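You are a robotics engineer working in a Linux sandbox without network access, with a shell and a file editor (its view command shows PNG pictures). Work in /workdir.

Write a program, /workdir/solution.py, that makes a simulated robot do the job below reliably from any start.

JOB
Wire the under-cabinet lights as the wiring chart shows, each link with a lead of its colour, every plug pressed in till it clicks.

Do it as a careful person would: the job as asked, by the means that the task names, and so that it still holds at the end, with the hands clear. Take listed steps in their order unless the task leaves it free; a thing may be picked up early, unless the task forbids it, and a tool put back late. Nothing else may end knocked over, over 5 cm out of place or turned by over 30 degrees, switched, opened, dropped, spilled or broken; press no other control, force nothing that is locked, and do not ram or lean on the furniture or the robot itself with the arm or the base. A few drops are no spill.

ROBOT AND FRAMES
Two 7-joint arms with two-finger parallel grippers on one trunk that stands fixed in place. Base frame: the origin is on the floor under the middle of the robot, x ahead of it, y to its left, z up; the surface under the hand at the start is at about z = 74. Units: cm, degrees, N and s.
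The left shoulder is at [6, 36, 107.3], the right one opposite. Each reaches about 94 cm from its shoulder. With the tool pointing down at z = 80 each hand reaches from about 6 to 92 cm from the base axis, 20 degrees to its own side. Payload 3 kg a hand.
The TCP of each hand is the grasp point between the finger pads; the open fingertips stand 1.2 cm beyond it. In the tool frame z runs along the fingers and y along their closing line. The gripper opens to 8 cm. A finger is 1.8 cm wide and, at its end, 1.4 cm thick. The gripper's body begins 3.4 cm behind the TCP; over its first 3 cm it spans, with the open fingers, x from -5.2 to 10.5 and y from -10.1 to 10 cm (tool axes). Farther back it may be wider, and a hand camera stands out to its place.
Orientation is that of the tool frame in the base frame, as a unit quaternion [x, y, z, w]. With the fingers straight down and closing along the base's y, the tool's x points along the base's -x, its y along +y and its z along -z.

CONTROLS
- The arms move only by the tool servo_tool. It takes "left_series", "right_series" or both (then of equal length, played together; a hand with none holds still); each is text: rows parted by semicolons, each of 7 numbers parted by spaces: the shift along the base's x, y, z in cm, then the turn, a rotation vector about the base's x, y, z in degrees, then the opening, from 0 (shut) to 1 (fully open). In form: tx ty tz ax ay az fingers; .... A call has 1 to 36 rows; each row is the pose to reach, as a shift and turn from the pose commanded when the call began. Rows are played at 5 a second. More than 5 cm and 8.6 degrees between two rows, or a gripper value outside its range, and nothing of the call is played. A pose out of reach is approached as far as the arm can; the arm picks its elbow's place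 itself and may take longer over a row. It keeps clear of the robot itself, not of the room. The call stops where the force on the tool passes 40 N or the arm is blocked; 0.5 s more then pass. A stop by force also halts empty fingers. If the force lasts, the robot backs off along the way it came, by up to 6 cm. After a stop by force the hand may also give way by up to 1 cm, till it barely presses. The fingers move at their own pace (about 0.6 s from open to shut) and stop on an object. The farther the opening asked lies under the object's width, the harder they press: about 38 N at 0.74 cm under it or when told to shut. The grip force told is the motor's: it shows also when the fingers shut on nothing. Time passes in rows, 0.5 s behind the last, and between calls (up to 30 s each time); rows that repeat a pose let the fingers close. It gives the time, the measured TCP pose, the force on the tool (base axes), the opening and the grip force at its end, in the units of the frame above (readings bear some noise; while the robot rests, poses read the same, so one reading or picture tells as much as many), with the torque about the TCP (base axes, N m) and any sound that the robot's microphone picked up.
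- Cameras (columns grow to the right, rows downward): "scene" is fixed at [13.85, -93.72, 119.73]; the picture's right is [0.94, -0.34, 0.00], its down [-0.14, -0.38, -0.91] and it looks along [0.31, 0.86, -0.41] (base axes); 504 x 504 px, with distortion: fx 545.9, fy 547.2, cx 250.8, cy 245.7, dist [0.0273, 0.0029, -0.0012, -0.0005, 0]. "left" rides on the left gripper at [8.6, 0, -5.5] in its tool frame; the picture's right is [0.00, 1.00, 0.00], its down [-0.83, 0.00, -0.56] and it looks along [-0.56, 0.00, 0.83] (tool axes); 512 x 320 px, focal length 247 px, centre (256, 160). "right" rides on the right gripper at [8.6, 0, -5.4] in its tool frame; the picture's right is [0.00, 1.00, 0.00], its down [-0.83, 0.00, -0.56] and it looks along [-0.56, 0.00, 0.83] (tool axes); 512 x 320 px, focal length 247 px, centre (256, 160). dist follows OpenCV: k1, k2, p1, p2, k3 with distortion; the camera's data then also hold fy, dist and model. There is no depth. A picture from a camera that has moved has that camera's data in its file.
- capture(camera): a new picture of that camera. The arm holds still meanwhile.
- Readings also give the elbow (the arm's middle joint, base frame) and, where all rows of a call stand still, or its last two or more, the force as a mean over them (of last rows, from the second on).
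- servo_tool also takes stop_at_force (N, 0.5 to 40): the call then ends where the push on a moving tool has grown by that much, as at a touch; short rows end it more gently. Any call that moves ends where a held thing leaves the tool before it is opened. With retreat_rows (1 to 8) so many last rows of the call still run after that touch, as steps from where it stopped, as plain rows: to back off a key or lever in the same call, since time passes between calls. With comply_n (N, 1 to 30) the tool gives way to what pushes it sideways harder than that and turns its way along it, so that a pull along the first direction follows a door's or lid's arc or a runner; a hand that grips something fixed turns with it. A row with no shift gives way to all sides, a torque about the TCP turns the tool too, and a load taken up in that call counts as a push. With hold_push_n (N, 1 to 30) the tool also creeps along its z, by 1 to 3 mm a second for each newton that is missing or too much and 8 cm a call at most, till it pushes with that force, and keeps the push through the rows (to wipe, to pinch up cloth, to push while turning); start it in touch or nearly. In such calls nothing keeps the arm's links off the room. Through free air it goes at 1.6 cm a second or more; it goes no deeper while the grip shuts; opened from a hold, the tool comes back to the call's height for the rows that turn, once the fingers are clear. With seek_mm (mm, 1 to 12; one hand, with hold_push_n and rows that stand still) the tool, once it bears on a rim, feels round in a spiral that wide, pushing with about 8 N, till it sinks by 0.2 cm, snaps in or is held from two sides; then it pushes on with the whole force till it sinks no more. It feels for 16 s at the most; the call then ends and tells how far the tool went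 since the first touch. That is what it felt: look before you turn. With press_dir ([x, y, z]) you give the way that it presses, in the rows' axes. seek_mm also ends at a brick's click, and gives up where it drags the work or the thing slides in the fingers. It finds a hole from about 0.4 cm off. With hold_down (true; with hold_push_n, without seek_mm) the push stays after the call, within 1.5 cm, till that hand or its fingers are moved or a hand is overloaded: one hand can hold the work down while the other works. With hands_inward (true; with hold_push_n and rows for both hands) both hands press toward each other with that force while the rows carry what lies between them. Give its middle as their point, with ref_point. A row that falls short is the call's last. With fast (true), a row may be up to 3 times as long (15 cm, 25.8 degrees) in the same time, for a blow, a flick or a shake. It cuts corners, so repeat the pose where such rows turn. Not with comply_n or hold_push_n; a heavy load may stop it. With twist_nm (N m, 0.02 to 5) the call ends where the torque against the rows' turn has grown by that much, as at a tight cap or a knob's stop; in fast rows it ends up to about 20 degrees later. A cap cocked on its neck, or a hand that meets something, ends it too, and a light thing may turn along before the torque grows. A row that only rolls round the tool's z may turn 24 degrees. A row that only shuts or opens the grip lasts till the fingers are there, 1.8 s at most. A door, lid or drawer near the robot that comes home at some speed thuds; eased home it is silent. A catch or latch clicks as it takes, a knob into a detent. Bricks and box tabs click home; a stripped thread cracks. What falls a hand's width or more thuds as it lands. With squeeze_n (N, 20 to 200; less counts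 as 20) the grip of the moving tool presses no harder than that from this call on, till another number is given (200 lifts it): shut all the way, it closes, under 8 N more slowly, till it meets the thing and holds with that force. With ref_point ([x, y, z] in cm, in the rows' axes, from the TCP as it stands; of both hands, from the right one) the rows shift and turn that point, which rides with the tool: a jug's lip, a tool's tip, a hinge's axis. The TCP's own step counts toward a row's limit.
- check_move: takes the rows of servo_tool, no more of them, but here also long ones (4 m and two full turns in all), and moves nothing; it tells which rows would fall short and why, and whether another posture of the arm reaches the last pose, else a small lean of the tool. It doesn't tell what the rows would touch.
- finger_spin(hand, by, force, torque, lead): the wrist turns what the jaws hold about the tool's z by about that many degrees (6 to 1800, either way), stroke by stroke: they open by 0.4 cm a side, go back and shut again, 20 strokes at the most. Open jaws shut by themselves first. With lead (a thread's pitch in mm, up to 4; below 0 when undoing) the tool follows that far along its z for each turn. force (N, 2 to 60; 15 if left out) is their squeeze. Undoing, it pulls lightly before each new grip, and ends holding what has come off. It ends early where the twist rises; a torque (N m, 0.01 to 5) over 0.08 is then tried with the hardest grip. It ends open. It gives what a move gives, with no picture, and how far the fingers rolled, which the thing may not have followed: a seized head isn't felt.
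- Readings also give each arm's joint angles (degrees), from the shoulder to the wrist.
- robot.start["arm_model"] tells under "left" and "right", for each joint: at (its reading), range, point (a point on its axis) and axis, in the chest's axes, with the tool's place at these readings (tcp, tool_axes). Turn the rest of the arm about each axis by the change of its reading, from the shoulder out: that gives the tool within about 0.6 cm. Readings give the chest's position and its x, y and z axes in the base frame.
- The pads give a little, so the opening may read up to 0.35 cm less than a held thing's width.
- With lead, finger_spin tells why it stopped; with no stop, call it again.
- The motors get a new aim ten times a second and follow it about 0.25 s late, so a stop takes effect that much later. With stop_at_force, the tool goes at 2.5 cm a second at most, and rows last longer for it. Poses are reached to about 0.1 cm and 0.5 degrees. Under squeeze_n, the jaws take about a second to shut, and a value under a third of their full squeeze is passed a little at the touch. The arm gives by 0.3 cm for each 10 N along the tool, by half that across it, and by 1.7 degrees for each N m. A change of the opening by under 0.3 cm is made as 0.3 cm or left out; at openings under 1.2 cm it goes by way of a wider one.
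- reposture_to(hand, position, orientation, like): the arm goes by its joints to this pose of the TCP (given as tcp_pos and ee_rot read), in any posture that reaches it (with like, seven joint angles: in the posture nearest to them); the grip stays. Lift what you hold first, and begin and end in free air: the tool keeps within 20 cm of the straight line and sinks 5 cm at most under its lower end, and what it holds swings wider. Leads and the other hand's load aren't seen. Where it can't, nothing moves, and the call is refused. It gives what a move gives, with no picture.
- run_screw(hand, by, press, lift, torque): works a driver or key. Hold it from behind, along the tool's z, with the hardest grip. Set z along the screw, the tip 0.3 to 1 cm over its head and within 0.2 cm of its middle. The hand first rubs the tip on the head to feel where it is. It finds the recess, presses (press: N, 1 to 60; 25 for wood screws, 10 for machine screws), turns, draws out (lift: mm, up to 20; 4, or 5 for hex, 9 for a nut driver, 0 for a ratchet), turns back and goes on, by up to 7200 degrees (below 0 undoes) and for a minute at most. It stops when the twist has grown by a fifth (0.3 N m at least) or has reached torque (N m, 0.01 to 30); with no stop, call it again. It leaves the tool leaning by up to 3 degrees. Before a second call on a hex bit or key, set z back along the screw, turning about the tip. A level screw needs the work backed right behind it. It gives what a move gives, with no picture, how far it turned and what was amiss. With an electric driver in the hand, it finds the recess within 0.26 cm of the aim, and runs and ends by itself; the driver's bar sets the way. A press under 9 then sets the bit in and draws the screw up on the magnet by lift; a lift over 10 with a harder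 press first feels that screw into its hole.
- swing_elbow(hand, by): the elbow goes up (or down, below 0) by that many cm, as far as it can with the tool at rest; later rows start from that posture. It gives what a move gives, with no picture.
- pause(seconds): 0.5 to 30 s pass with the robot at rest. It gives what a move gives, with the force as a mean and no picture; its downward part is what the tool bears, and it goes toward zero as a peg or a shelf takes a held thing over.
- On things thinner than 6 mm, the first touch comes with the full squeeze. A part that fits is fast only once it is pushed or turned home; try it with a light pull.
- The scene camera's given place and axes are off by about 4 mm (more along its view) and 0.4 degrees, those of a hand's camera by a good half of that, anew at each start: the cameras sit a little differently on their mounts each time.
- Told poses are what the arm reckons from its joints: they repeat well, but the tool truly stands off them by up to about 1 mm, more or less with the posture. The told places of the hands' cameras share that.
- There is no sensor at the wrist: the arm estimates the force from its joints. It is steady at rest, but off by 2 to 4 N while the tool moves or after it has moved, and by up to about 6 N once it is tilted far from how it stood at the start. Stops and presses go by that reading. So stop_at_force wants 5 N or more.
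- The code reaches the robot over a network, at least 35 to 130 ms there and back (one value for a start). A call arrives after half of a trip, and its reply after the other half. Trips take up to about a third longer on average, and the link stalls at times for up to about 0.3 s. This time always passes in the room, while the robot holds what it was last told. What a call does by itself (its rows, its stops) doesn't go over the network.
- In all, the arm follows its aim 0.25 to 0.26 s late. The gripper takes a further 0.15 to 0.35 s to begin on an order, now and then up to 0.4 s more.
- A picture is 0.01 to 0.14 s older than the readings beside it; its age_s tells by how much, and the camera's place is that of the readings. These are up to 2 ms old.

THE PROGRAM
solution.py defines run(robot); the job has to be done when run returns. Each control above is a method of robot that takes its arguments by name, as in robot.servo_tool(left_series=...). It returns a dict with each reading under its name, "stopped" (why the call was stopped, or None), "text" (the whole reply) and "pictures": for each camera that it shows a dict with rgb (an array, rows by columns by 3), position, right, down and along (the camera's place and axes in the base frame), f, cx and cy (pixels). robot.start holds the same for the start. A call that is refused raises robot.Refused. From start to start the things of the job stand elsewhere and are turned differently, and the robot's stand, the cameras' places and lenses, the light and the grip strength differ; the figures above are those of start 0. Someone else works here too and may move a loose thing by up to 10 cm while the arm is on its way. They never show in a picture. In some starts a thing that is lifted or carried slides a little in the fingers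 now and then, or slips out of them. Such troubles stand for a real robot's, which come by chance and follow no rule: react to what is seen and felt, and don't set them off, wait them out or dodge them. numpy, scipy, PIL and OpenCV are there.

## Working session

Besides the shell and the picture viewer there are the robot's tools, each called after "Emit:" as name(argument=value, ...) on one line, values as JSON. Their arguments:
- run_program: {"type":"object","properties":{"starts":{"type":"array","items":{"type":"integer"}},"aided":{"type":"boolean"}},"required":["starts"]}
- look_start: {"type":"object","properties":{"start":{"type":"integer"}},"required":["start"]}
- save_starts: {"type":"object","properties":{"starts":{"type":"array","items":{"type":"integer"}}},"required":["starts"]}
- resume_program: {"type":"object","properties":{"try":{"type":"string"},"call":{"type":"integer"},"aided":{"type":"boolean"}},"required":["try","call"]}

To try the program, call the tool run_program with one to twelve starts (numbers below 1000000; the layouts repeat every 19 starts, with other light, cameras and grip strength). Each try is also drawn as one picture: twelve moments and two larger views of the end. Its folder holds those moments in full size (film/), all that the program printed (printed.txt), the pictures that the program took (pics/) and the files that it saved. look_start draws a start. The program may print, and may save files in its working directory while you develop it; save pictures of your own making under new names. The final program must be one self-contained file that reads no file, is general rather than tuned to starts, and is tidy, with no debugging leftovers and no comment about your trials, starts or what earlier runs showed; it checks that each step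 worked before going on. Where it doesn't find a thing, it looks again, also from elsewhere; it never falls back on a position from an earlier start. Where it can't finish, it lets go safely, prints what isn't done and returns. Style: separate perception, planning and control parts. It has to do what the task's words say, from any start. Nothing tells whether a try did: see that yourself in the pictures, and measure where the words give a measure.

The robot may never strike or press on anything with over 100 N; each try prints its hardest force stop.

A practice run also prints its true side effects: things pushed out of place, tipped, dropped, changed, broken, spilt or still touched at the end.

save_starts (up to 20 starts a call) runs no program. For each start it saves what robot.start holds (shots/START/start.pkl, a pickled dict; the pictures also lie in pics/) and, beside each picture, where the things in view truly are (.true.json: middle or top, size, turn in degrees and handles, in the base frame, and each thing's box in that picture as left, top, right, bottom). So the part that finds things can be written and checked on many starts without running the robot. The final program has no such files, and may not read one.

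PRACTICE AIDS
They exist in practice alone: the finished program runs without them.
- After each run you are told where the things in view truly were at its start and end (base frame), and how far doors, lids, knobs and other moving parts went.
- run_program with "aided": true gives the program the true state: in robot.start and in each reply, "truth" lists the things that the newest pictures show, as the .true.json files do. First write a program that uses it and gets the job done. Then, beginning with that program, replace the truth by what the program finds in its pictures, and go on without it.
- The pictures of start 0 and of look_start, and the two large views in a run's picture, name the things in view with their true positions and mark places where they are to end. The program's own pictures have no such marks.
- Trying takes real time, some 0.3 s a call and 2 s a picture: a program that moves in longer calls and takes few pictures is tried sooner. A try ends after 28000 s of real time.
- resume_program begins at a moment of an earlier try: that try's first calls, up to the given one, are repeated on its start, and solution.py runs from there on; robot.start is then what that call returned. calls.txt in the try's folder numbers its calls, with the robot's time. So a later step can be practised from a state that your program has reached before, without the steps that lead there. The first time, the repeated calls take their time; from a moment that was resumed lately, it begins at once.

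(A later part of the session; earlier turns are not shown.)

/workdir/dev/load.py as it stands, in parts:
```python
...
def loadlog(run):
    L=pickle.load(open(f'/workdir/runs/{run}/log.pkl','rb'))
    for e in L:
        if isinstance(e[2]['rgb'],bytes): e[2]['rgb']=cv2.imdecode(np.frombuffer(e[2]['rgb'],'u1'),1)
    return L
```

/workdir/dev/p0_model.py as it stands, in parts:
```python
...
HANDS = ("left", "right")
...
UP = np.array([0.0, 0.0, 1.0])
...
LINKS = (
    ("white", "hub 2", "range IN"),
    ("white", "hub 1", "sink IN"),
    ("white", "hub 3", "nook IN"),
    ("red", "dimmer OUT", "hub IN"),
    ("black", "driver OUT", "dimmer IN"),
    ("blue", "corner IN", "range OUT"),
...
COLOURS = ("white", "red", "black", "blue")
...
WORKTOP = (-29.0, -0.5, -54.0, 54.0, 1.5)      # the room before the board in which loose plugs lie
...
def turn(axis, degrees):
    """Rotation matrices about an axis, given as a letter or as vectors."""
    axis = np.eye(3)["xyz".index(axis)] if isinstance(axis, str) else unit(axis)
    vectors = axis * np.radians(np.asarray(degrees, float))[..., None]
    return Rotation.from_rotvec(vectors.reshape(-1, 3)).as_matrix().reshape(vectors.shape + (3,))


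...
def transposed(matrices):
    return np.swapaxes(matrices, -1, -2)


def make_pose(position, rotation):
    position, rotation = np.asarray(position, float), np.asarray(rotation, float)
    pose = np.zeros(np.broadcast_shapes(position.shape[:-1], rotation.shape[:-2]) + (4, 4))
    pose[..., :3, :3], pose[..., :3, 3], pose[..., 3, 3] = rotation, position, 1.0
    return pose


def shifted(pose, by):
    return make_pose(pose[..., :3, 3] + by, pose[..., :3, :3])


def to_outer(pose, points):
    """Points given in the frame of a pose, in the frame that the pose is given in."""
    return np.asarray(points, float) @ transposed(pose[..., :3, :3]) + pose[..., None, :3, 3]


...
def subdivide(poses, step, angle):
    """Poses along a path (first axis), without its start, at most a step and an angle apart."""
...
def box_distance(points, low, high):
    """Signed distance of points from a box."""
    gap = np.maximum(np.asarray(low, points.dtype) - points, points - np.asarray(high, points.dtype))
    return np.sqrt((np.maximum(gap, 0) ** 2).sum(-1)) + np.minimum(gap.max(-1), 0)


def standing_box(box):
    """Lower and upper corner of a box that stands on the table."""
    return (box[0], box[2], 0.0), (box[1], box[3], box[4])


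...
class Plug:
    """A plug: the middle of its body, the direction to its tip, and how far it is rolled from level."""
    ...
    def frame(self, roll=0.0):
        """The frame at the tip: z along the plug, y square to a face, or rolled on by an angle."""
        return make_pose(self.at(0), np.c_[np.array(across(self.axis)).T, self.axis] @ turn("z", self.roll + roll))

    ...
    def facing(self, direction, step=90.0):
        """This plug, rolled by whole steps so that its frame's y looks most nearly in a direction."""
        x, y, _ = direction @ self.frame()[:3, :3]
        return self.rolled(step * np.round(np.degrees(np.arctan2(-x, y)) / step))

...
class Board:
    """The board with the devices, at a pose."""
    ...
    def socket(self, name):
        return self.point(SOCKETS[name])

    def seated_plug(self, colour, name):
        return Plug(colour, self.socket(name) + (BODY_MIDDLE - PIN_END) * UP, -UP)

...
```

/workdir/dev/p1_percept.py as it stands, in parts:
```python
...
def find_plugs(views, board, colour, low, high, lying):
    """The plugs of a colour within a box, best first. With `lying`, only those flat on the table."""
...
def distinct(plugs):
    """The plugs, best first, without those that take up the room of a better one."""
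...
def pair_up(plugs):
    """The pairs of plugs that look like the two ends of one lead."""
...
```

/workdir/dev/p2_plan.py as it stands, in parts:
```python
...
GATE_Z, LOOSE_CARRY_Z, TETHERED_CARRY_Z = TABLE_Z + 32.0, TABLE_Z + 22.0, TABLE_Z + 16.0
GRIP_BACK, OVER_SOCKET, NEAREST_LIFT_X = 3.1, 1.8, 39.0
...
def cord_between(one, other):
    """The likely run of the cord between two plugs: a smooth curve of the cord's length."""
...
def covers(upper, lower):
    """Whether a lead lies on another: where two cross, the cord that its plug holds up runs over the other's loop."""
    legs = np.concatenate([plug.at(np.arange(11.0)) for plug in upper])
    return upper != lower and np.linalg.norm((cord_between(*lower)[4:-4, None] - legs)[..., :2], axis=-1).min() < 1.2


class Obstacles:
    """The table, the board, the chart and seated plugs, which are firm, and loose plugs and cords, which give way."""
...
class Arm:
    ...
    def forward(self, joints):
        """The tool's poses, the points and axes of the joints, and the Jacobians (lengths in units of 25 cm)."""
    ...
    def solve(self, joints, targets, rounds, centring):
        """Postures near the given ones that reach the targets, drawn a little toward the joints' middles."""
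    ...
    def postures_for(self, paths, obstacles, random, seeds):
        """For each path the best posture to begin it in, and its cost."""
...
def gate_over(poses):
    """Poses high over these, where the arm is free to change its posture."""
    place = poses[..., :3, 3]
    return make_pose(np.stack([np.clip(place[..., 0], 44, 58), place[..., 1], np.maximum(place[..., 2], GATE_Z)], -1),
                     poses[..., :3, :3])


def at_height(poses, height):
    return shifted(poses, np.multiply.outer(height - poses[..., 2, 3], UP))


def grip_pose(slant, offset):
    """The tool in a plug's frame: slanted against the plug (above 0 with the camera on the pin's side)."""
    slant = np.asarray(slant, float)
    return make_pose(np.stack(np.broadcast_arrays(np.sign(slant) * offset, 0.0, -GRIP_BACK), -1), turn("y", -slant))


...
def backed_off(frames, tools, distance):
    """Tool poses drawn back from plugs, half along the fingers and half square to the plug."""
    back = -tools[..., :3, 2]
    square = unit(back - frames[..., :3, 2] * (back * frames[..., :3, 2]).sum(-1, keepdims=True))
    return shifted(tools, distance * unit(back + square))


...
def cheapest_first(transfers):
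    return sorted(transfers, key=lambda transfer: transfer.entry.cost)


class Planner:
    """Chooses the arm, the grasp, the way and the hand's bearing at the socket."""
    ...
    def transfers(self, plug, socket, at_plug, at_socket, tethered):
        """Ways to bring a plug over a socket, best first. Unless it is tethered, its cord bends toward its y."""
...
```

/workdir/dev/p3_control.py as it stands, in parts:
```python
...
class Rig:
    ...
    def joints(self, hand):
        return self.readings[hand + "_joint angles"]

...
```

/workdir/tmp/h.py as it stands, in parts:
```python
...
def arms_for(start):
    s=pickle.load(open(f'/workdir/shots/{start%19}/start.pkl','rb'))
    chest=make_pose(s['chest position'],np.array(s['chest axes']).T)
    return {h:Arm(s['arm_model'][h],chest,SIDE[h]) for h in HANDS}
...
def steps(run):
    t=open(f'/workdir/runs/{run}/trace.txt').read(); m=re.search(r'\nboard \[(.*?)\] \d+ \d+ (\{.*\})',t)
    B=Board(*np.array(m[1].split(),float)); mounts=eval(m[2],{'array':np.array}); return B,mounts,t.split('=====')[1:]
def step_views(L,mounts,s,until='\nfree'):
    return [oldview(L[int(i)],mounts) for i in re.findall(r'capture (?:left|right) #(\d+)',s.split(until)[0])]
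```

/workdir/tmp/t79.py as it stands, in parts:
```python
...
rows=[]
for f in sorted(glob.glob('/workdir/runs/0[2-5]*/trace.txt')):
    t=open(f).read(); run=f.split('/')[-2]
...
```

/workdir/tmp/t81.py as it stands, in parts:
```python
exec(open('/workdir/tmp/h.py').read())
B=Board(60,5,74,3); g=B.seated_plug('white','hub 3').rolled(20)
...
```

View /workdir/tmp/v.png

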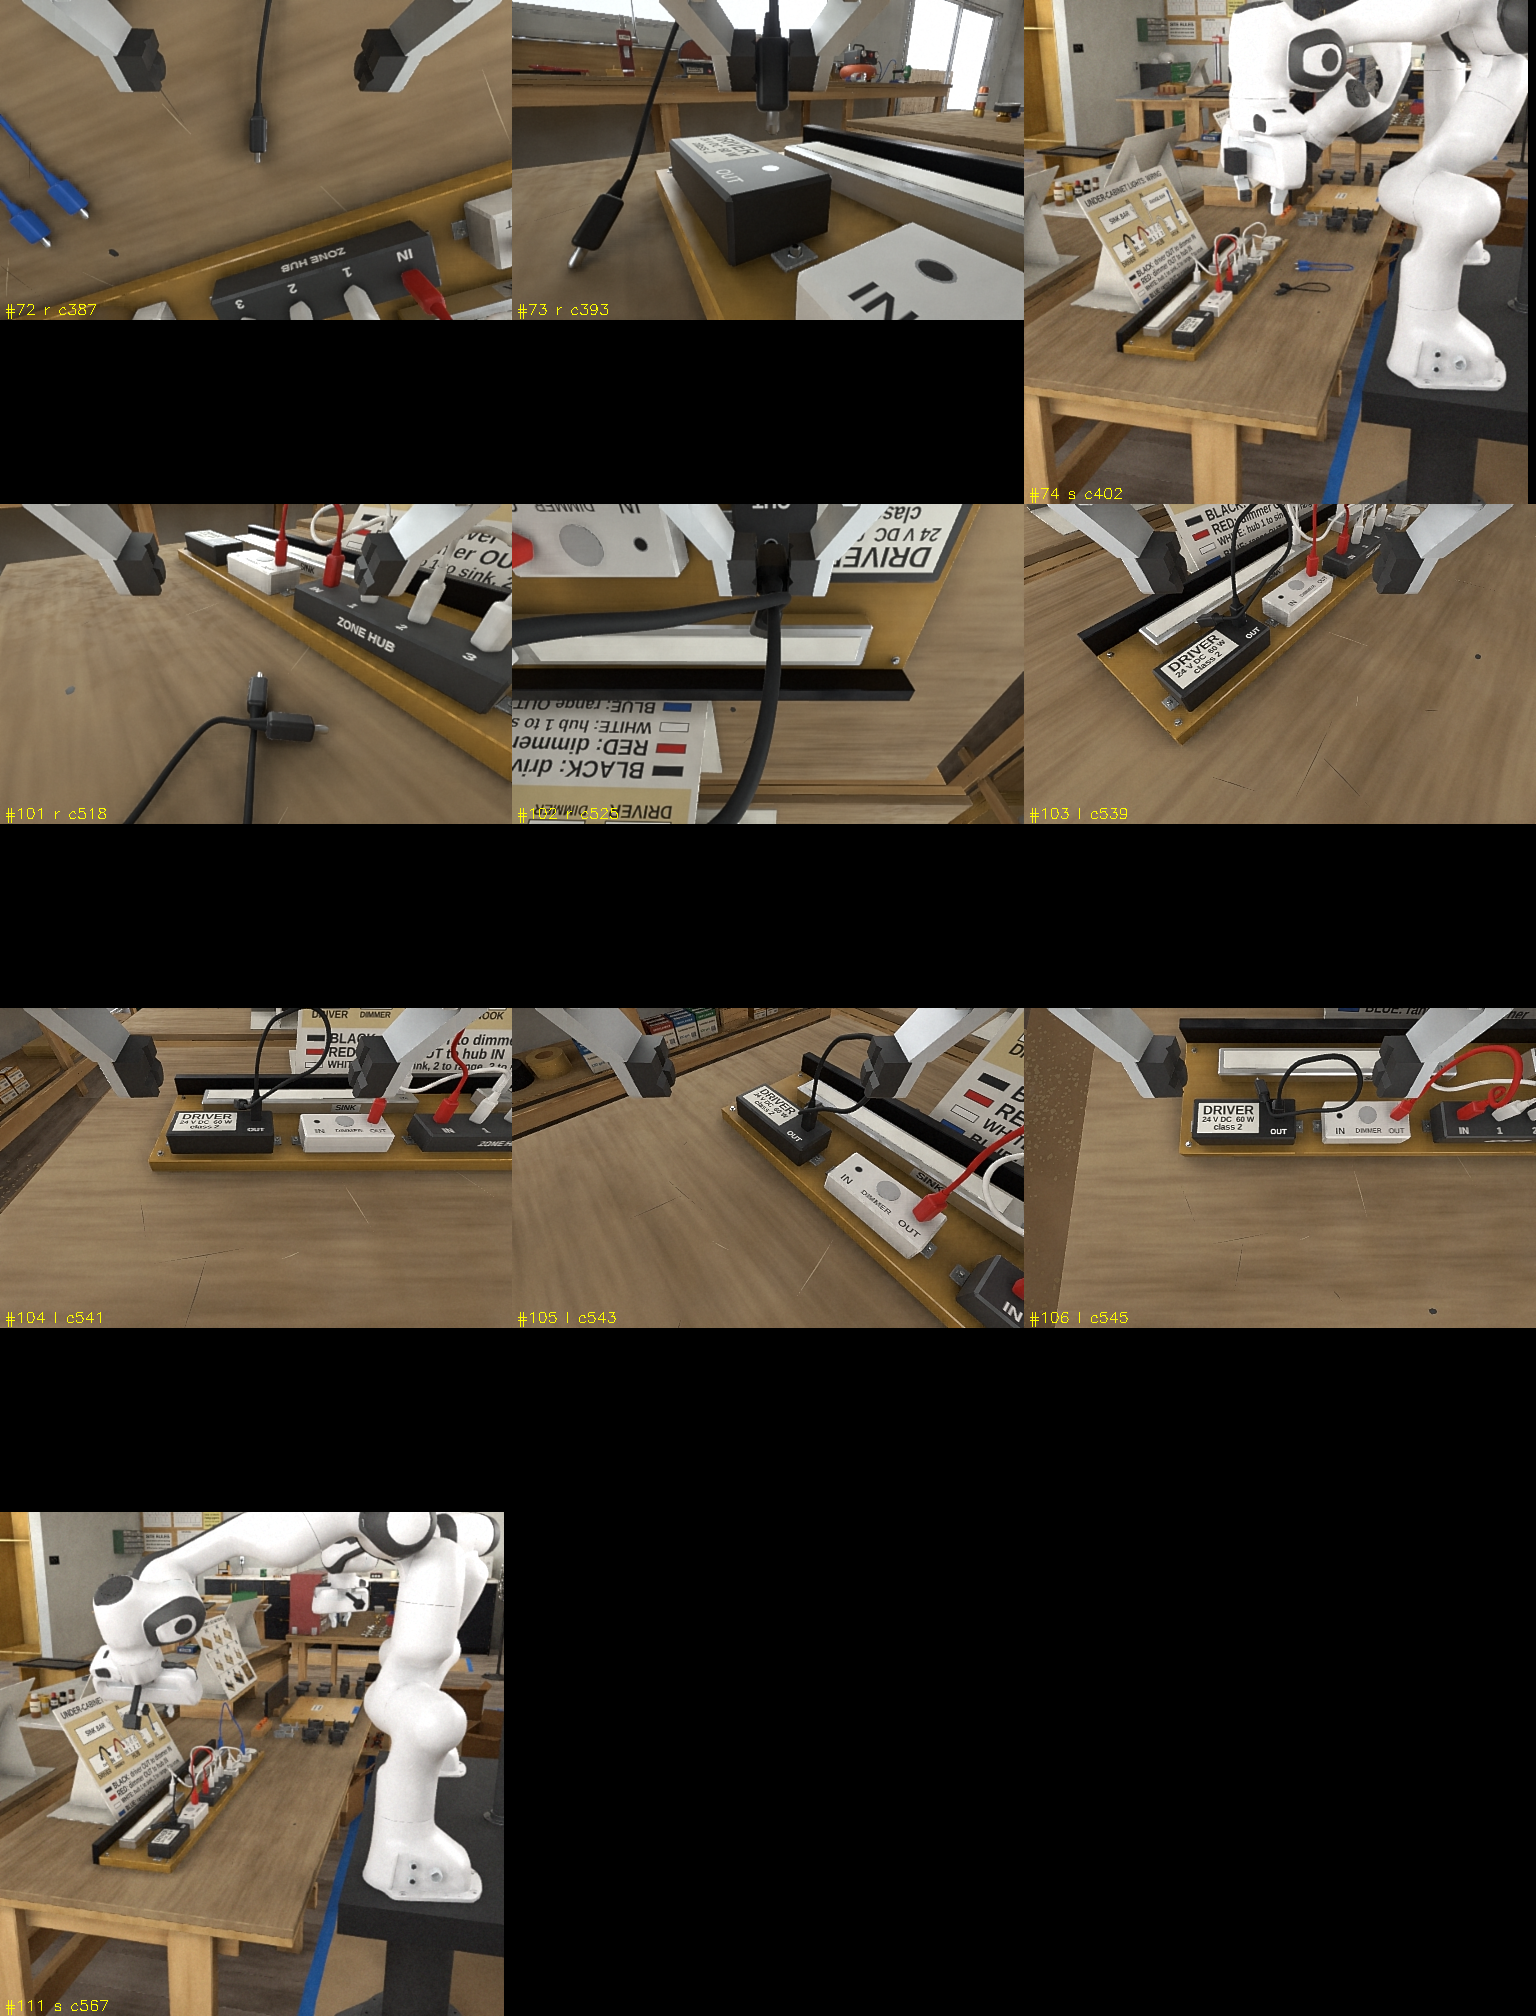

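```bash
cd /workdir && cat > tmp/t82.py <<'E'
exec(open('/workdir/tmp/h.py').read())
def gaps(arm,Q):
    tool,points,axes,_=arm.forward(np.array(Q,float)); elbow,wrist,bulge=points[:,3],points[:,5],-7.5*arm.side*axes[:,5]
    links=np.stack([tool[:,:3,3]-b*tool[:,:3,2] for b in (16,25)]+[wrist,wrist+bulge,.75*wrist+.25*elbow+.7*bulge,.4*wrist+.6*elbow,elbow],1)
    return [box_distance(links,top-40*UP,top+10*UP).min(1) for top in arm.shoulders]
A={s:arms_for(s) for s in range(19)}; out=[]; cnt=collections.Counter()
for f in sorted(glob.glob('/workdir/runs/0[2-5]*/trace.txt')):
    run=f.split('/')[-2]; st=int(run.split('start')[1]); t=open(f).read()
    for m in re.findall(r'would fall short.*?\(row \d+: (.*?);',t): cnt[re.sub(r'\d+','N',m)]+=1
    if 'other arm' in t: print(run,st%19,t.count('meet the other arm'))
    for h in HANDS:
        Q=[eval(q) for q in re.findall(r"servo_tool \{'%s_series.* q (\[.*?\])"%h,t)]
        if Q: g=gaps(A[st%19][h],Q); out.append((g[1].min(),g[0].min(),run,h))
print(cnt); print([(round(float(a),1),r,h) for a,b,r,h in sorted(out)[:14]])
B=Board(50,6,74,0); P=Planner(A[8]); 
pl=[Plug('black',np.array(c),np.array([1,-.05,0.])) for c in ([40.5,37.5,74.65],[40.3,32.9,74.65])]
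for p,o in (pl,pl[::-1]):
    T=P.transfers(p.facing(o.centre-p.centre),'driver OUT',Obstacles(B,[],[o]),Obstacles(B),False)
    for h in HANDS:
        r=[]
        for t in [t for t in T if t.entry.hand==h][:8]:
            arm=A[8][h]; q=t.entry.joints[None]; Q=[]
            for T_ in subdivide(np.array([t.entry.gate,t.hover,t.frame@t.grip,*t.carry]),5,12): q=arm.solve(q,T_[None],3,.005); Q.append(q[0])
            r.append((round(float(t.entry.cost),1),round(np.degrees(np.arctan2(-t.grip[0,2],t.grip[2,2]))),round(float(gaps(arm,Q)[1].min()),1)))
        print(p.centre,h,r)
E
python tmp/t82.py
```

```text
021_start76 0 1
028_start103 8 5
028_start95 0 1
028_start97 2 1
031_start114 0 1
036_start133 0 2
036_start135 2 1
036_start141 8 4
054_start141 8 7
Counter({'joint N at its end (N is at the shoulder)': 189, 'joint N, N at its end (N is at the shoulder)': 54, 'the arm would meet the other arm': 23})
[(16.0, '036_start141', 'right'), (16.2, '028_start101', 'right'), (16.4, '054_start141', 'right'), (16.6, '021_start90', 'left'), (17.0, '021_start84', 'right'), (17.1, '031_start127', 'right'), (17.3, '050_start100', 'right'), (17.6, '028_start96', 'left'), (17.6, '036_start139', 'right'), (17.7, '034_start115', 'left'), (17.7, '036_start138', 'right'), (17.9, '028_start103', 'right'), (17.9, '028_start103', 'left'), (17.9, '031_start126', 'right')]
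[40.5  37.5  74.65] left []
[40.5  37.5  74.65] right [(11.6, 55, 16.2), (11.6, 55, 16.2), (16.0, 55, 16.5), (16.0, 55, 16.6), (21.5, 55, 16.0), (21.5, 55, 16.1)]
[40.3  32.9  74.65] left []
[40.3  32.9  74.65] right [(11.8, -58, 17.7), (11.9, 55, 16.6), (15.0, -65, 18.4), (15.5, -58, 17.9), (15.5, 55, 16.6), (15.9, -75, 16.9), (20.0, -65, 19.6), (20.7, -75, 18.3)]
```

```bash
cd /workdir && cat > tmp/t83.py <<'E'
exec(open('/workdir/tmp/h.py').read())
A=arms_for(8); B=Board(50,6,74,0); O=Obstacles(B); arm=A['left']; rnd=np.random.default_rng(0)
print(arm.low,arm.high)
for c in ([40.5,37.5,74.65],[40.3,32.9,74.65]):
  p=Plug('black',np.array(c),np.array([1,-.05,0.]))
  for sl in (55,65,75,-58,-65,-75):
    for roll in (0,180):
        f=p.frame(roll); g=f@grip_pose(sl,.93)
        if g[2,2]>0: continue
        hv=backed_off(f,g,9.); li=at_height(g,LOOSE_CARRY_Z); li[0,3]=max(li[0,3],NEAREST_LIFT_X); out=[]
        for name,path in (('grasp',[g]),('hover',[hv,g]),('gate',[gate_over(hv),hv,g]),('lift',[gate_over(hv),hv,g,li])):
            q,cst=arm.postures_for(np.array(path)[:,None],O,rnd,100); out.append(f'{name} {min(cst[0],99):.1f}')
            if name=='grasp': q0=q[0].round()
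        print(c,sl,out,q0)
E
python tmp/t83.py; grep -h -A12 "===== ('black', 'driver OUT', 'dimmer IN') 0" runs/036_start141/trace.txt | grep -c . ; for r in 036_start141 028_start103 021_start84; do awk '/===== \(.black/{f=1} f' runs/$r/trace.txt | grep -m2 "^transfer" | cut -c1-200; done
```

```text
[-164.  -99. -164.    6. -164.  -33. -209.] [164.  99. 164. 174. 164. 179. 119.]
[40.5, 37.5, 74.65] 55 ['grasp 1.5', 'hover 3.7', 'gate 99.0', 'lift 99.0'] [-98. -45. 123. 162. 158.  43.  62.]
[40.5, 37.5, 74.65] 65 ['grasp 0.4', 'hover 1.3', 'gate 99.0', 'lift 99.0'] [-103.  -40.  124.  158.  142.   33.   69.]
[40.5, 37.5, 74.65] 75 ['grasp 0.2', 'hover 2.0', 'gate 99.0', 'lift 99.0'] [  95.  -43. -124.  156. -122.   29. -102.]
[40.5, 37.5, 74.65] -58 ['grasp 1.0', 'hover 2.1', 'gate 99.0', 'lift 99.0'] [ -93.  -50.  121.  161.  153.   43. -108.]
[40.5, 37.5, 74.65] -65 ['grasp 0.4', 'hover 1.6', 'gate 99.0', 'lift 99.0'] [  77.   41.  -56.  158.  142.   33. -111.]
[40.5, 37.5, 74.65] -75 ['grasp 0.2', 'hover 1.0', 'gate 1.0', 'lift 1.4'] [ -86.   44.   56.  156. -122.   30.   77.]
[40.3, 32.9, 74.65] 55 ['grasp 1.6', 'hover 99.0', 'gate 99.0', 'lift 99.0'] [  93.  -53. -122.  162. -159.   43.  -74.]
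[40.3, 32.9, 74.65] 65 ['grasp 0.4', 'hover 1.5', 'gate 99.0', 'lift 99.0'] [  99.  -46. -122.  159. -142.   35.  -79.]
[40.3, 32.9, 74.65] 75 ['grasp 0.2', 'hover 3.8', 'gate 99.0', 'lift 99.0'] [ -71.   38.   53.  155. -123.   26.  -88.]
[40.3, 32.9, 74.65] -58 ['grasp 1.0', 'hover 1.7', 'gate 99.0', 'lift 99.0'] [-76. -61. 122. 161. 153.  43. -88.]
[40.3, 32.9, 74.65] -65 ['grasp 0.4', 'hover 1.3', 'gate 99.0', 'lift 99.0'] [-85. -50. 122. 159. 142.  36. -91.]
[40.3, 32.9, 74.65] -75 ['grasp 0.2', 'hover 1.3', 'gate 1.0', 'lift 1.3'] [ -74.   40.   55.  156. -122.   29.   90.]
27
transfer right 15.61 slant 55 offset 0.93 droll 180 grasp z [ 0.57 -0.02 -0.82] end z [ 0.82  0.   -0.57] 17 goal y [-0. -1.  0.]
transfer left 3.59 slant 42 offset 0.93 droll 180 grasp z [ 0.11 -0.07 -0.99] end z [ 0.63 -0.23 -0.74] 12 goal y [-0.34 -0.94  0.  ]
transfer right 11.85 slant -58 offset -0.93 droll 0 grasp z [ 0.53 -0.03 -0.85] end z [ 0.84 -0.15 -0.53] 18 goal y [-0.17 -0.98  0.  ]
transfer right 1.41 slant 42 offset 0.93 droll 180 grasp z [ 0.17  0.26 -0.95] end z [ 0.63 -0.23 -0.74] 32 goal y [-0.34 -0.94  0.  ]
transfer right 11.89 slant -58 offset -0.93 droll 0 grasp z [ 0.53 -0.02 -0.85] end z [ 0.84 -0.15 -0.53] 15 goal y [-0.17 -0.98  0.  ]
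transfer right 1.33 slant 42 offset 0.93 droll 180 grasp z [ 0.2   0.26 -0.95] end z [ 0.63 -0.23 -0.74] 45 goal y [-0.34 -0.94  0.  ]
```

```bash
cd /workdir && cat > tmp/t84.py <<'E'
# first-plug plans over all layouts, with the gate and the lift kept away from the shoulders by a radius
exec(open('/workdir/tmp/h.py').read())
R1,R2=map(float,sys.argv[1:3]); which=eval(sys.argv[3]) if len(sys.argv)>3 else range(19)
def outward(poses,R):
    wrist=poses[...,:3,3]-21*poses[...,:3,2]
    least=6+np.sqrt(np.maximum(R**2-(np.abs(wrist[...,1])-36)**2,0))
    return shifted(poses,np.multiply.outer(np.maximum(least-wrist[...,0],0)*(R>0),[1,0,0]))
_g=gate_over
def gate_over(poses): return _g(outward(poses,R1))
_a=at_height
def airlift(starts, descent, height, long_way):
    lifted, staged = outward(at_height(starts, height),R2), at_height(descent[0], height)
    lifted[:, 0, 3] = np.maximum(lifted[:, 0, 3], NEAREST_LIFT_X)
    z0, z1 = lifted[:, :3, 2], staged[:, :3, 2]
    pivot, swing = np.cross(z0, z1), np.degrees(np.arccos(np.clip((z0 * z1).sum(-1), -1, 1)))
    rest = transposed(turn(pivot, swing) @ lifted[:, :3, :3]) @ staged[:, :3, :3]
    roll = np.degrees(np.arctan2(rest[:, 1, 0], rest[:, 0, 0]))
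    roll = roll - 360 * np.sign(roll) * long_way
    crossing = [make_pose(lifted[:, :3, 3] * (1 - share) + staged[:, :3, 3] * share,
                          turn(pivot, swing * share) @ lifted[:, :3, :3] @ turn("z", roll * share))
                for share in np.linspace(0, 1, 7)]
    return np.array([shifted(starts, 2.0 * UP), *crossing, *descent])
import os
if not os.path.exists('tmp/layouts.pkl'):
    D={}
    for f in sorted(glob.glob('/workdir/runs/0[23]*/trace.txt')):
        run=f.split('/')[-2]; k=int(run.split('start')[1])%19
        try:
            B,mounts,S=steps(run); L=loadlog(run)
            if k in D or not re.search(r'\nboard',open(f).read()): continue
            head=open(f).read().split('\nboard')[0]; V=step_views(L,mounts,head,'@@')[1:]
            low,high=to_outer(B.pose,standing_box(WORKTOP))
            P=distinct([p for c in COLOURS for p in find_plugs(V,B,c,low,high,True) if p.score>.68])
            if len(pair_up(P))==6: D[k]=(B.place,[(p.colour,p.centre,p.axis) for p in P]); print(k,run,flush=True)
        except Exception as e: pass
    pickle.dump(D,open('tmp/layouts.pkl','wb'))
D=pickle.load(open('tmp/layouts.pkl','rb'))
for k in which:
    if k not in D: continue
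    B=Board(*D[k][0]); loose=[Plug(*p) for p in D[k][1]]; P=Planner(arms_for(k)); seated={}; out=[]
    for col,a,b in LINKS:
        lead=min([l for l in pair_up(loose) if l[0].colour==col],key=lambda l:np.linalg.norm((l[0].centre+l[1].centre)/2-B.socket(a))/30+2*sum(covers(o,l) for o in pair_up(loose)))
        def obs(wo):
            ls=[p for p in loose if p not in wo]; return Obstacles(B,seated.values(),ls,[cord_between(*p) for p in pair_up(ls)+[(seated[x],seated[y]) for _,x,y in LINKS if x in seated]])
        T=cheapest_first([t for p,o in (lead,lead[::-1]) for t in P.transfers(p.facing(o.centre-p.centre),a,obs([p]),obs(lead),False)])
        out.append('%s%5.1f s%-3d'%(T[0].entry.hand[0],T[0].entry.cost,round(np.degrees(np.arctan2(-T[0].grip[0,2],T[0].grip[2,2])))) if T else 'none       ')
        loose=[p for p in loose if p not in lead]; seated[a]=B.seated_plug(col,a); seated[b]=B.seated_plug(col,b)
    print('%2d x%d'%(k,B.place[0]),' | '.join(out),flush=True)
E
time python tmp/t84.py 0 0 "[8]"
```

```text
0 021_start76
3 021_start79
4 021_start80
5 021_start81
7 021_start83
8 021_start84
9 021_start85
10 021_start86
14 021_start90
15 021_start91
16 021_start92
17 021_start93
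6 028_start101
1 028_start96
2 028_start97
11 031_start125
12 031_start126
13 031_start127
18 036_start132
 8 x50 r  1.8 s40  | l  2.5 s40  | l  2.9 s-65 | r  2.9 s46  | r 11.5 s55  | l  2.6 s40 
real	1m26.488s
user	1m24.441s
sys	0m1.266s
```

```bash
cd /workdir && export OMP_NUM_THREADS=1 OPENBLAS_NUM_THREADS=1; (python tmp/t84.py 0 0 > tmp/a0.txt & python tmp/t84.py 36 32 > tmp/a1.txt; wait); cat tmp/a0.txt; echo; cat tmp/a1.txt
```

```text
Still running in the background as job /tmp/bash_jobs.1000/ff1d5f0cb79e (pid 14432).
```

```bash
cd /workdir && paste -d'\n' tmp/a0.txt tmp/a1.txt | awk '{print} NR%2==0{print ""}'
```

```text
 0 x50 l  2.4 s40  | r  1.8 s40  | r  4.0 s-65 | r  2.7 s40  | r  2.8 s46  | l  2.1 s40 
 0 x50 l  2.4 s40  | r  1.8 s40  | r  3.3 s-58 | r  2.8 s46  | r  2.3 s40  | r  3.9 s-58

 1 x54 l  1.9 s40  | l  2.8 s-58 | l  1.9 s40  | r  2.8 s46  | l  2.9 s46  | l  2.1 s40 
 1 x54 l  1.9 s40  | l  2.8 s-58 | l  1.9 s40  | r  2.7 s40  | l  2.4 s40  | l  2.0 s40 

 2 x60 l  2.5 s40  | r  1.9 s40  | l  2.5 s40  | l  3.1 s40  | r  3.2 s55  | r  3.0 s40 
 2 x60 l  2.5 s40  | r  1.9 s40  | l  2.9 s-58 | l  3.1 s40  | r  3.2 s55  | r  2.9 s40 

 3 x64 l  2.2 s40  | r  2.2 s40  | l  2.9 s40  | r  2.4 s40  | l  4.3 s55  | r  2.3 s46 
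 3 x64 l  2.2 s40  | r  2.2 s40  | l  2.8 s40  | r  2.4 s40  | l  3.4 s-58 | r  2.4 s40 

 4 x65 r  2.1 s40  | r  2.6 s46  | r  3.0 s55  | l  2.4 s40  | l  2.6 s46  | r  1.9 s40 
 4 x65 r  2.1 s40  | r  2.5 s46  | r  3.0 s55  | l  2.4 s40  | l  2.6 s46  | r  1.9 s40 

 5 x54 r  2.1 s40  | l  2.4 s40  | l  2.3 s46  | r  3.4 s-65 | r  2.1 s40  | l  2.1 s40 
 5 x54 r  2.1 s40  | l  2.4 s40  | l  2.2 s40  | l  3.3 s40  | r  2.0 s40  | l  2.0 s40 

 6 x49 r  2.0 s40  | r  2.5 s-58 | l  2.9 s-65 | l  3.9 s-58 | r 21.3 s-65 | r  2.0 s40 
 6 x49 r  2.0 s40  | r  2.0 s40  | l  3.3 s-65 | l  5.8 s-58 | none        | r  1.9 s40 

 7 x60 l  1.9 s40  | r  2.5 s40  | l  3.4 s40  | l  3.6 s-65 | r  2.6 s46  | l  2.2 s40 
 7 x60 l  1.9 s40  | r  2.4 s40  | l  3.4 s40  | l  3.6 s-65 | r  2.5 s46  | l  2.1 s40 

 8 x50 r  1.8 s40  | l  2.5 s40  | l  2.9 s-65 | r  2.9 s46  | r 11.5 s55  | l  2.6 s40 
 8 x50 r  1.8 s40  | l  2.5 s40  | r  3.5 s-58 | r  2.9 s40  | l  6.6 s-58 | l  2.1 s40 

 9 x50 r  2.1 s40  | l  2.8 s-58 | l  3.6 s-75 | r  4.6 s-65 | l  3.9 s55  | l  2.7 s40 
 9 x50 r  2.1 s40  | l  2.8 s-58 | l  3.6 s-75 | l  4.4 s-58 | l  3.3 s46  | l  2.2 s40 

10 x65 l  2.0 s40  | l  2.5 s46  | l  2.4 s40  | r  3.8 s46  | r  4.0 s46  | r  2.3 s40 
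10 x65 l  2.0 s40  | l  2.5 s46  | l  2.4 s40  | l  3.8 s46  | r  4.0 s46  | r  2.3 s40 

11 x60 l  1.8 s40  | r  3.0 s-58 | l  2.5 s-58 | l  2.9 s46  | l  5.8 s-58 | l  2.0 s40 
11 x60 l  1.8 s40  | r  3.0 s-58 | l  2.4 s40  | l  2.5 s40  | l  5.8 s-58 | l  1.9 s40 

12 x55 l  1.7 s40  | l  2.4 s40  | l  2.0 s40  | l  2.5 s40  | r  2.2 s40  | l  1.8 s40 
12 x55 l  1.7 s40  | l  2.4 s40  | l  1.9 s40  | l  2.5 s40  | r  2.2 s40  | r  2.1 s40 

13 x54 r  2.7 s40  | r  1.9 s40  | l  2.4 s40  | r  3.6 s40  | r  2.9 s46  | l  2.4 s40 
13 x54 r  2.7 s40  | r  1.9 s40  | l  2.4 s40  | r  3.5 s40  | r  3.1 s46  | l  2.4 s40 

14 x50 l  3.6 s46  | l  2.6 s40  | l  3.2 s46  | r  2.3 s40  | r  2.3 s40  | l  2.2 s40 
14 x50 l  3.5 s46  | l  2.7 s40  | r  3.2 s-58 | r  2.3 s40  | r  2.3 s40  | l  2.1 s40 

15 x60 r  2.6 s46  | r  2.3 s46  | l  2.5 s-58 | r  2.5 s40  | l  3.5 s-65 | r  1.8 s40 
15 x60 r  2.6 s46  | r  2.3 s46  | l  2.5 s-58 | r  2.4 s40  | l  2.9 s55  | l  2.2 s40 

16 x60 r  1.9 s40  | r  2.8 s46  | r  3.3 s-58 | r  3.1 s40  | r  1.9 s40  | l  2.8 s40 
16 x60 r  1.9 s40  | r  3.0 s-58 | r  3.3 s-58 | l  3.1 s46  | r  1.8 s40  | l  2.8 s40 

17 x60 r  3.0 s40  | r  2.4 s40  | l  1.7 s40  | r  2.9 s40  | l  3.0 s-58 | l  1.9 s40 
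17 x60 r  2.9 s40  | r  2.4 s40  | l  1.7 s40  | r  2.7 s46  | l  2.7 s55  | l  2.0 s40 

18 x64 r  2.0 s40  | r  2.2 s40  | r  2.7 s40  | l  2.5 s40  | r  2.5 s46  | r  1.8 s40 
18 x64 r  2.0 s40  | r  2.2 s40  | r  2.7 s40  | l  2.5 s40  | r  2.5 s46  | r  1.9 s40 
```

```bash
cd /workdir && for r in 028_start101 031_start120 036_start139; do echo $r; awk '/===== \(.black/{f=1} /===== \(.blue/{f=0} f' runs/$r/trace.txt | grep "^transfer\|fall short\|LAY\|SETBACK\|^free\|^truth\|^seek" | cut -c1-220; done; python - <<'E'
import pickle,numpy as np
D=pickle.load(open('/workdir/tmp/layouts.pkl','rb'))
for k in sorted(D): print(k,D[k][0].round(0),[(c[:2].round(0).tolist(),round(np.degrees(np.arctan2(a[1],a[0])))) for col,c,a in D[k][1] if col=='black'])
E
```

```text
028_start101
transfer right 21.27 slant -65 offset -0.93 droll 0 grasp z [ 0.4   0.15 -0.91] end z [ 0.89  0.16 -0.42] 2 goal y [ 0.17 -0.98  0.  ]
truth black barrel plug [36.0, 39.5, 74.6] yaw -70.0 tilt 90 | err [-0.35 -0.13  0.09] mine az 22 tilt 90
seek 0.0 [ 0.01  0.13 -2.33] turned 2.4 w 1.21 True True
free [([-2.3, 23.6, 1.4], [-0.79, 0.27, -0.55], 23, 0.96)]
truth black barrel plug [47.8, 34.6, 75.5] yaw 114.0 tilt 57 | err [ 0.04 -0.13  0.  ] mine az 161 tilt 57
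transfer right 4.47 slant -72 offset -0.55 droll 45 grasp z [ 0.32  0.27 -0.91] end z [ 0.94  0.17 -0.31] 11 goal y [-0.57 -0.82  0.  ]
truth black barrel plug [47.8, 34.6, 75.5] yaw 114.0 tilt 57 | err [ 0.02 -0.13  0.01] mine az 162 tilt 56
seek 0.0 [ 0.04  0.04 -2.75] turned 0.7 w 1.68 True True
031_start120
036_start139
transfer right 21.47 slant -65 offset -0.93 droll 0 grasp z [ 0.39  0.16 -0.91] end z [ 0.89  0.16 -0.42] 2 goal y [ 0.17 -0.98  0.  ]
seek 0.0 [ 0.02  0.09 -2.26] turned 1.8 w 1.2 True True
free [([-2.5, 23.4, 1.5], [-0.83, 0.22, -0.52], 22, 0.93), ([2.8, 22.4, 2.8], [0.89, 0.01, -0.45], 29, 0.62)]
transfer right 3.87 slant -72 offset -0.55 droll 30 grasp z [ 0.25  0.07 -0.97] end z [ 0.95  0.   -0.31] 16 goal y [-0.5  -0.87  0.  ]
seek 0.0 [-0.02 -0.02 -2.75] turned 2.1 w 1.23 True True
0 [50. -9. 74. -0.] [([37.0, 25.0], 38), ([40.0, 22.0], 38)]
1 [55.  6. 74. -0.] [([50.0, 34.0], -28), ([52.0, 38.0], -30)]
2 [60. -4. 74.  0.] [([41.0, 24.0], -15), ([42.0, 29.0], -16)]
3 [65.  1. 74. -0.] [([49.0, 34.0], -14), ([48.0, 30.0], -14)]
4 [65. -4. 74. -0.] [([60.0, 31.0], -7), ([61.0, 35.0], -9)]
5 [55. -4. 74.  0.] [([43.0, 31.0], 16), ([44.0, 27.0], 15)]
6 [50. 11. 74. -0.] [([36.0, 39.0], 20), ([35.0, 43.0], 19)]
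7 [60.  6. 74. -0.] [([47.0, 36.0], 21), ([49.0, 31.0], 22)]
8 [50.  6. 74. -0.] [([40.0, 33.0], -1), ([40.0, 37.0], -2)]
9 [50.  6. 74. -0.] [([44.0, 44.0], -18), ([42.0, 40.0], -18)]
10 [65.  1. 74.  0.] [([48.0, 32.0], 29), ([50.0, 29.0], 31)]
11 [60. 11. 74. -0.] [([52.0, 48.0], 5), ([52.0, 45.0], 10)]
12 [55.  1. 74. -0.] [([40.0, 28.0], 25), ([38.0, 32.0], 26)]
13 [55.  1. 74.  0.] [([43.0, 38.0], 12), ([44.0, 33.0], 12)]
14 [50. -9. 74.  0.] [([47.0, 23.0], 9), ([47.0, 27.0], 9)]
15 [60.  6. 74. -0.] [([46.0, 42.0], -2), ([46.0, 37.0], -3)]
16 [60. -4. 74. -0.] [([47.0, 27.0], 8), ([48.0, 23.0], 9)]
17 [60.  6. 74. -0.] [([50.0, 33.0], -11), ([50.0, 37.0], -13)]
18 [65.  1. 74. -0.] [([48.0, 26.0], 19), ([47.0, 31.0], 17)]awk: fatal: cannot open file `runs/031_start120/trace.txt' for reading: No such file or directory
```

```bash
cd /workdir && cat > tmp/t85.py <<'E'
exec(open('/workdir/tmp/h.py').read())
D=pickle.load(open('tmp/layouts.pkl','rb')); k=int(sys.argv[1])
A=arms_for(k); B=Board(*D[k][0]); O=Obstacles(B); rnd=np.random.default_rng(0)
def at(T,x,z): T=T.copy(); T[0,3]=x; T[2,3]=z; return T
for p in [Plug(*p) for p in D[k][1] if p[0]=='black']:
 for h in HANDS:
  arm=A[h]
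  for sl in (55,65,75,-58,-65,-75):
    for roll in (0,180):
        f=p.frame(roll); g=f@grip_pose(sl,.93)
        if g[2,2]>0: continue
        hv=backed_off(f,g,9.); h5=backed_off(f,g,5.); up=shifted(g,5*UP); out=[]
        for name,path in (('grasp',[g]),('h9',[hv,g]),('h5',[h5,g]),('up5',[up,g]),('gate',[gate_over(hv),hv,g]),('gate58/h9',[at(hv,58,106),hv,g]),('gate58/low/up5',[at(hv,58,106),at(hv,50,86),up,g])):
            q,cst=arm.postures_for(np.array(path)[:,None],O,rnd,100); out.append(f'{name} {min(cst[0],99):.1f}')
            if name=='grasp': q0=q[0].round()
        print(p.centre[:2],h,sl,out,q0)
E
python tmp/t85.py 6
```

```text
[35.86 39.34] left 55 ['grasp 99.0', 'h9 99.0', 'h5 99.0', 'up5 99.0', 'gate 99.0', 'gate58/h9 99.0', 'gate58/low/up5 99.0'] [ -63.   22.   46.  167. -159.   41.  -25.]
[35.86 39.34] left 65 ['grasp 1.0', 'h9 2.4', 'h5 1.5', 'up5 1.4', 'gate 99.0', 'gate58/h9 99.0', 'gate58/low/up5 2.1'] [ -71.   25.   49.  163. -148.   30.  -41.]
[35.86 39.34] left 75 ['grasp 0.5', 'h9 99.0', 'h5 1.3', 'up5 1.3', 'gate 99.0', 'gate58/h9 99.0', 'gate58/low/up5 2.4'] [ -74.   28.   48.  160. -131.   23.  -62.]
[35.86 39.34] left -58 ['grasp 2.5', 'h9 99.0', 'h5 99.0', 'up5 2.6', 'gate 99.0', 'gate58/h9 99.0', 'gate58/low/up5 99.0'] [-69. -70. 130. 166. 155.  39. -56.]
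[35.86 39.34] left -65 ['grasp 1.0', 'h9 2.4', 'h5 1.4', 'up5 1.1', 'gate 99.0', 'gate58/h9 99.0', 'gate58/low/up5 1.1'] [-84. -55. 124. 164. 146.  33. -71.]
[35.86 39.34] left -75 ['grasp 0.4', 'h9 99.0', 'h5 1.1', 'up5 1.0', 'gate 99.0', 'gate58/h9 99.0', 'gate58/low/up5 1.1'] [ 69.  33. -48. 159. 134.  17. -87.]
[35.86 39.34] right 55 ['grasp 99.0', 'h9 99.0', 'h5 99.0', 'up5 99.0', 'gate 99.0', 'gate58/h9 99.0', 'gate58/low/up5 99.0'] [  89.   70.  -26.   69.  -14.   27. -105.]
[35.86 39.34] right 65 ['grasp 0.3', 'h9 0.8', 'h5 0.5', 'up5 0.3', 'gate 0.8', 'gate58/h9 99.0', 'gate58/low/up5 99.0'] [ 56.  71.  26.  60. -61.  47. -96.]
[35.86 39.34] right 75 ['grasp 0.6', 'h9 0.6', 'h5 0.6', 'up5 0.6', 'gate 99.0', 'gate58/h9 99.0', 'gate58/low/up5 99.0'] [  54.   76.   33.   53.  -54.   54. -107.]
[35.86 39.34] right -58 ['grasp 1.1', 'h9 99.0', 'h5 99.0', 'up5 1.2', 'gate 99.0', 'gate58/h9 99.0', 'gate58/low/up5 99.0'] [ 79.  67. -12.  67. -30.  32.  80.]
[35.86 39.34] right -65 ['grasp 0.3', 'h9 0.8', 'h5 0.5', 'up5 0.3', 'gate 0.8', 'gate58/h9 99.0', 'gate58/low/up5 99.0'] [ 57.  71.  25.  60. -60.  47.  83.]
[35.86 39.34] right -75 ['grasp 0.6', 'h9 0.6', 'h5 0.6', 'up5 0.7', 'gate 99.0', 'gate58/h9 99.0', 'gate58/low/up5 99.0'] [ 55.  75.  30.  53. -51.  53.  72.]
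[34.54 43.41] left 55 ['grasp 99.0', 'h9 99.0', 'h5 99.0', 'up5 99.0', 'gate 99.0', 'gate58/h9 99.0', 'gate58/low/up5 99.0'] [  78.  -39. -123.  168. -164.   43.  -55.]
[34.54 43.41] left 65 ['grasp 1.5', 'h9 99.0', 'h5 2.1', 'up5 1.7', 'gate 99.0', 'gate58/h9 99.0', 'gate58/low/up5 2.2'] [  79.  -38. -123.  165. -149.   34.  -66.]
[34.54 43.41] left 75 ['grasp 0.5', 'h9 99.0', 'h5 1.3', 'up5 1.3', 'gate 99.0', 'gate58/h9 99.0', 'gate58/low/up5 1.8'] [ -82.   27.   46.  160. -135.   20.  -67.]
[34.54 43.41] left -58 ['grasp 99.0', 'h9 99.0', 'h5 99.0', 'up5 99.0', 'gate 99.0', 'gate58/h9 99.0', 'gate58/low/up5 99.0'] [-122.   61.   55.  170. -160.   49.   93.]
[34.54 43.41] left -65 ['grasp 1.5', 'h9 99.0', 'h5 2.0', 'up5 1.6', 'gate 99.0', 'gate58/h9 99.0', 'gate58/low/up5 1.6'] [-96. -49. 123. 165. 149.  36. -89.]
[34.54 43.41] left -75 ['grasp 0.5', 'h9 99.0', 'h5 1.3', 'up5 1.1', 'gate 99.0', 'gate58/h9 99.0', 'gate58/low/up5 2.0'] [ 59.  31. -48. 160. 135.  20. -99.]
[34.54 43.41] right 55 ['grasp 99.0', 'h9 99.0', 'h5 99.0', 'up5 99.0', 'gate 99.0', 'gate58/h9 99.0', 'gate58/low/up5 99.0'] [   1.   80.  113.  104.   89.  -10. -159.]
[34.54 43.41] right 65 ['grasp 99.0', 'h9 99.0', 'h5 99.0', 'up5 99.0', 'gate 99.0', 'gate58/h9 99.0', 'gate58/low/up5 99.0'] [ 62.  50.  50.  61.  64. -33. 119.]
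[34.54 43.41] right 75 ['grasp 99.0', 'h9 99.0', 'h5 99.0', 'up5 99.0', 'gate 99.0', 'gate58/h9 99.0', 'gate58/low/up5 99.0'] [ 164.  -86. -107.   94. -102.   75.  -77.]
[34.54 43.41] right -58 ['grasp 99.0', 'h9 99.0', 'h5 99.0', 'up5 99.0', 'gate 99.0', 'gate58/h9 99.0', 'gate58/low/up5 99.0'] [-131.  -99.  164.    6.   69.  -30.   27.]
[34.54 43.41] right -65 ['grasp 99.0', 'h9 99.0', 'h5 99.0', 'up5 99.0', 'gate 99.0', 'gate58/h9 99.0', 'gate58/low/up5 99.0'] [ -61.  -99.  159.    6.  161.  -33. -162.]
[34.54 43.41] right -75 ['grasp 99.0', 'h9 99.0', 'h5 99.0', 'up5 99.0', 'gate 99.0', 'gate58/h9 99.0', 'gate58/low/up5 99.0'] [  75.   99.   36.    6.  142.  -33. -138.]
```

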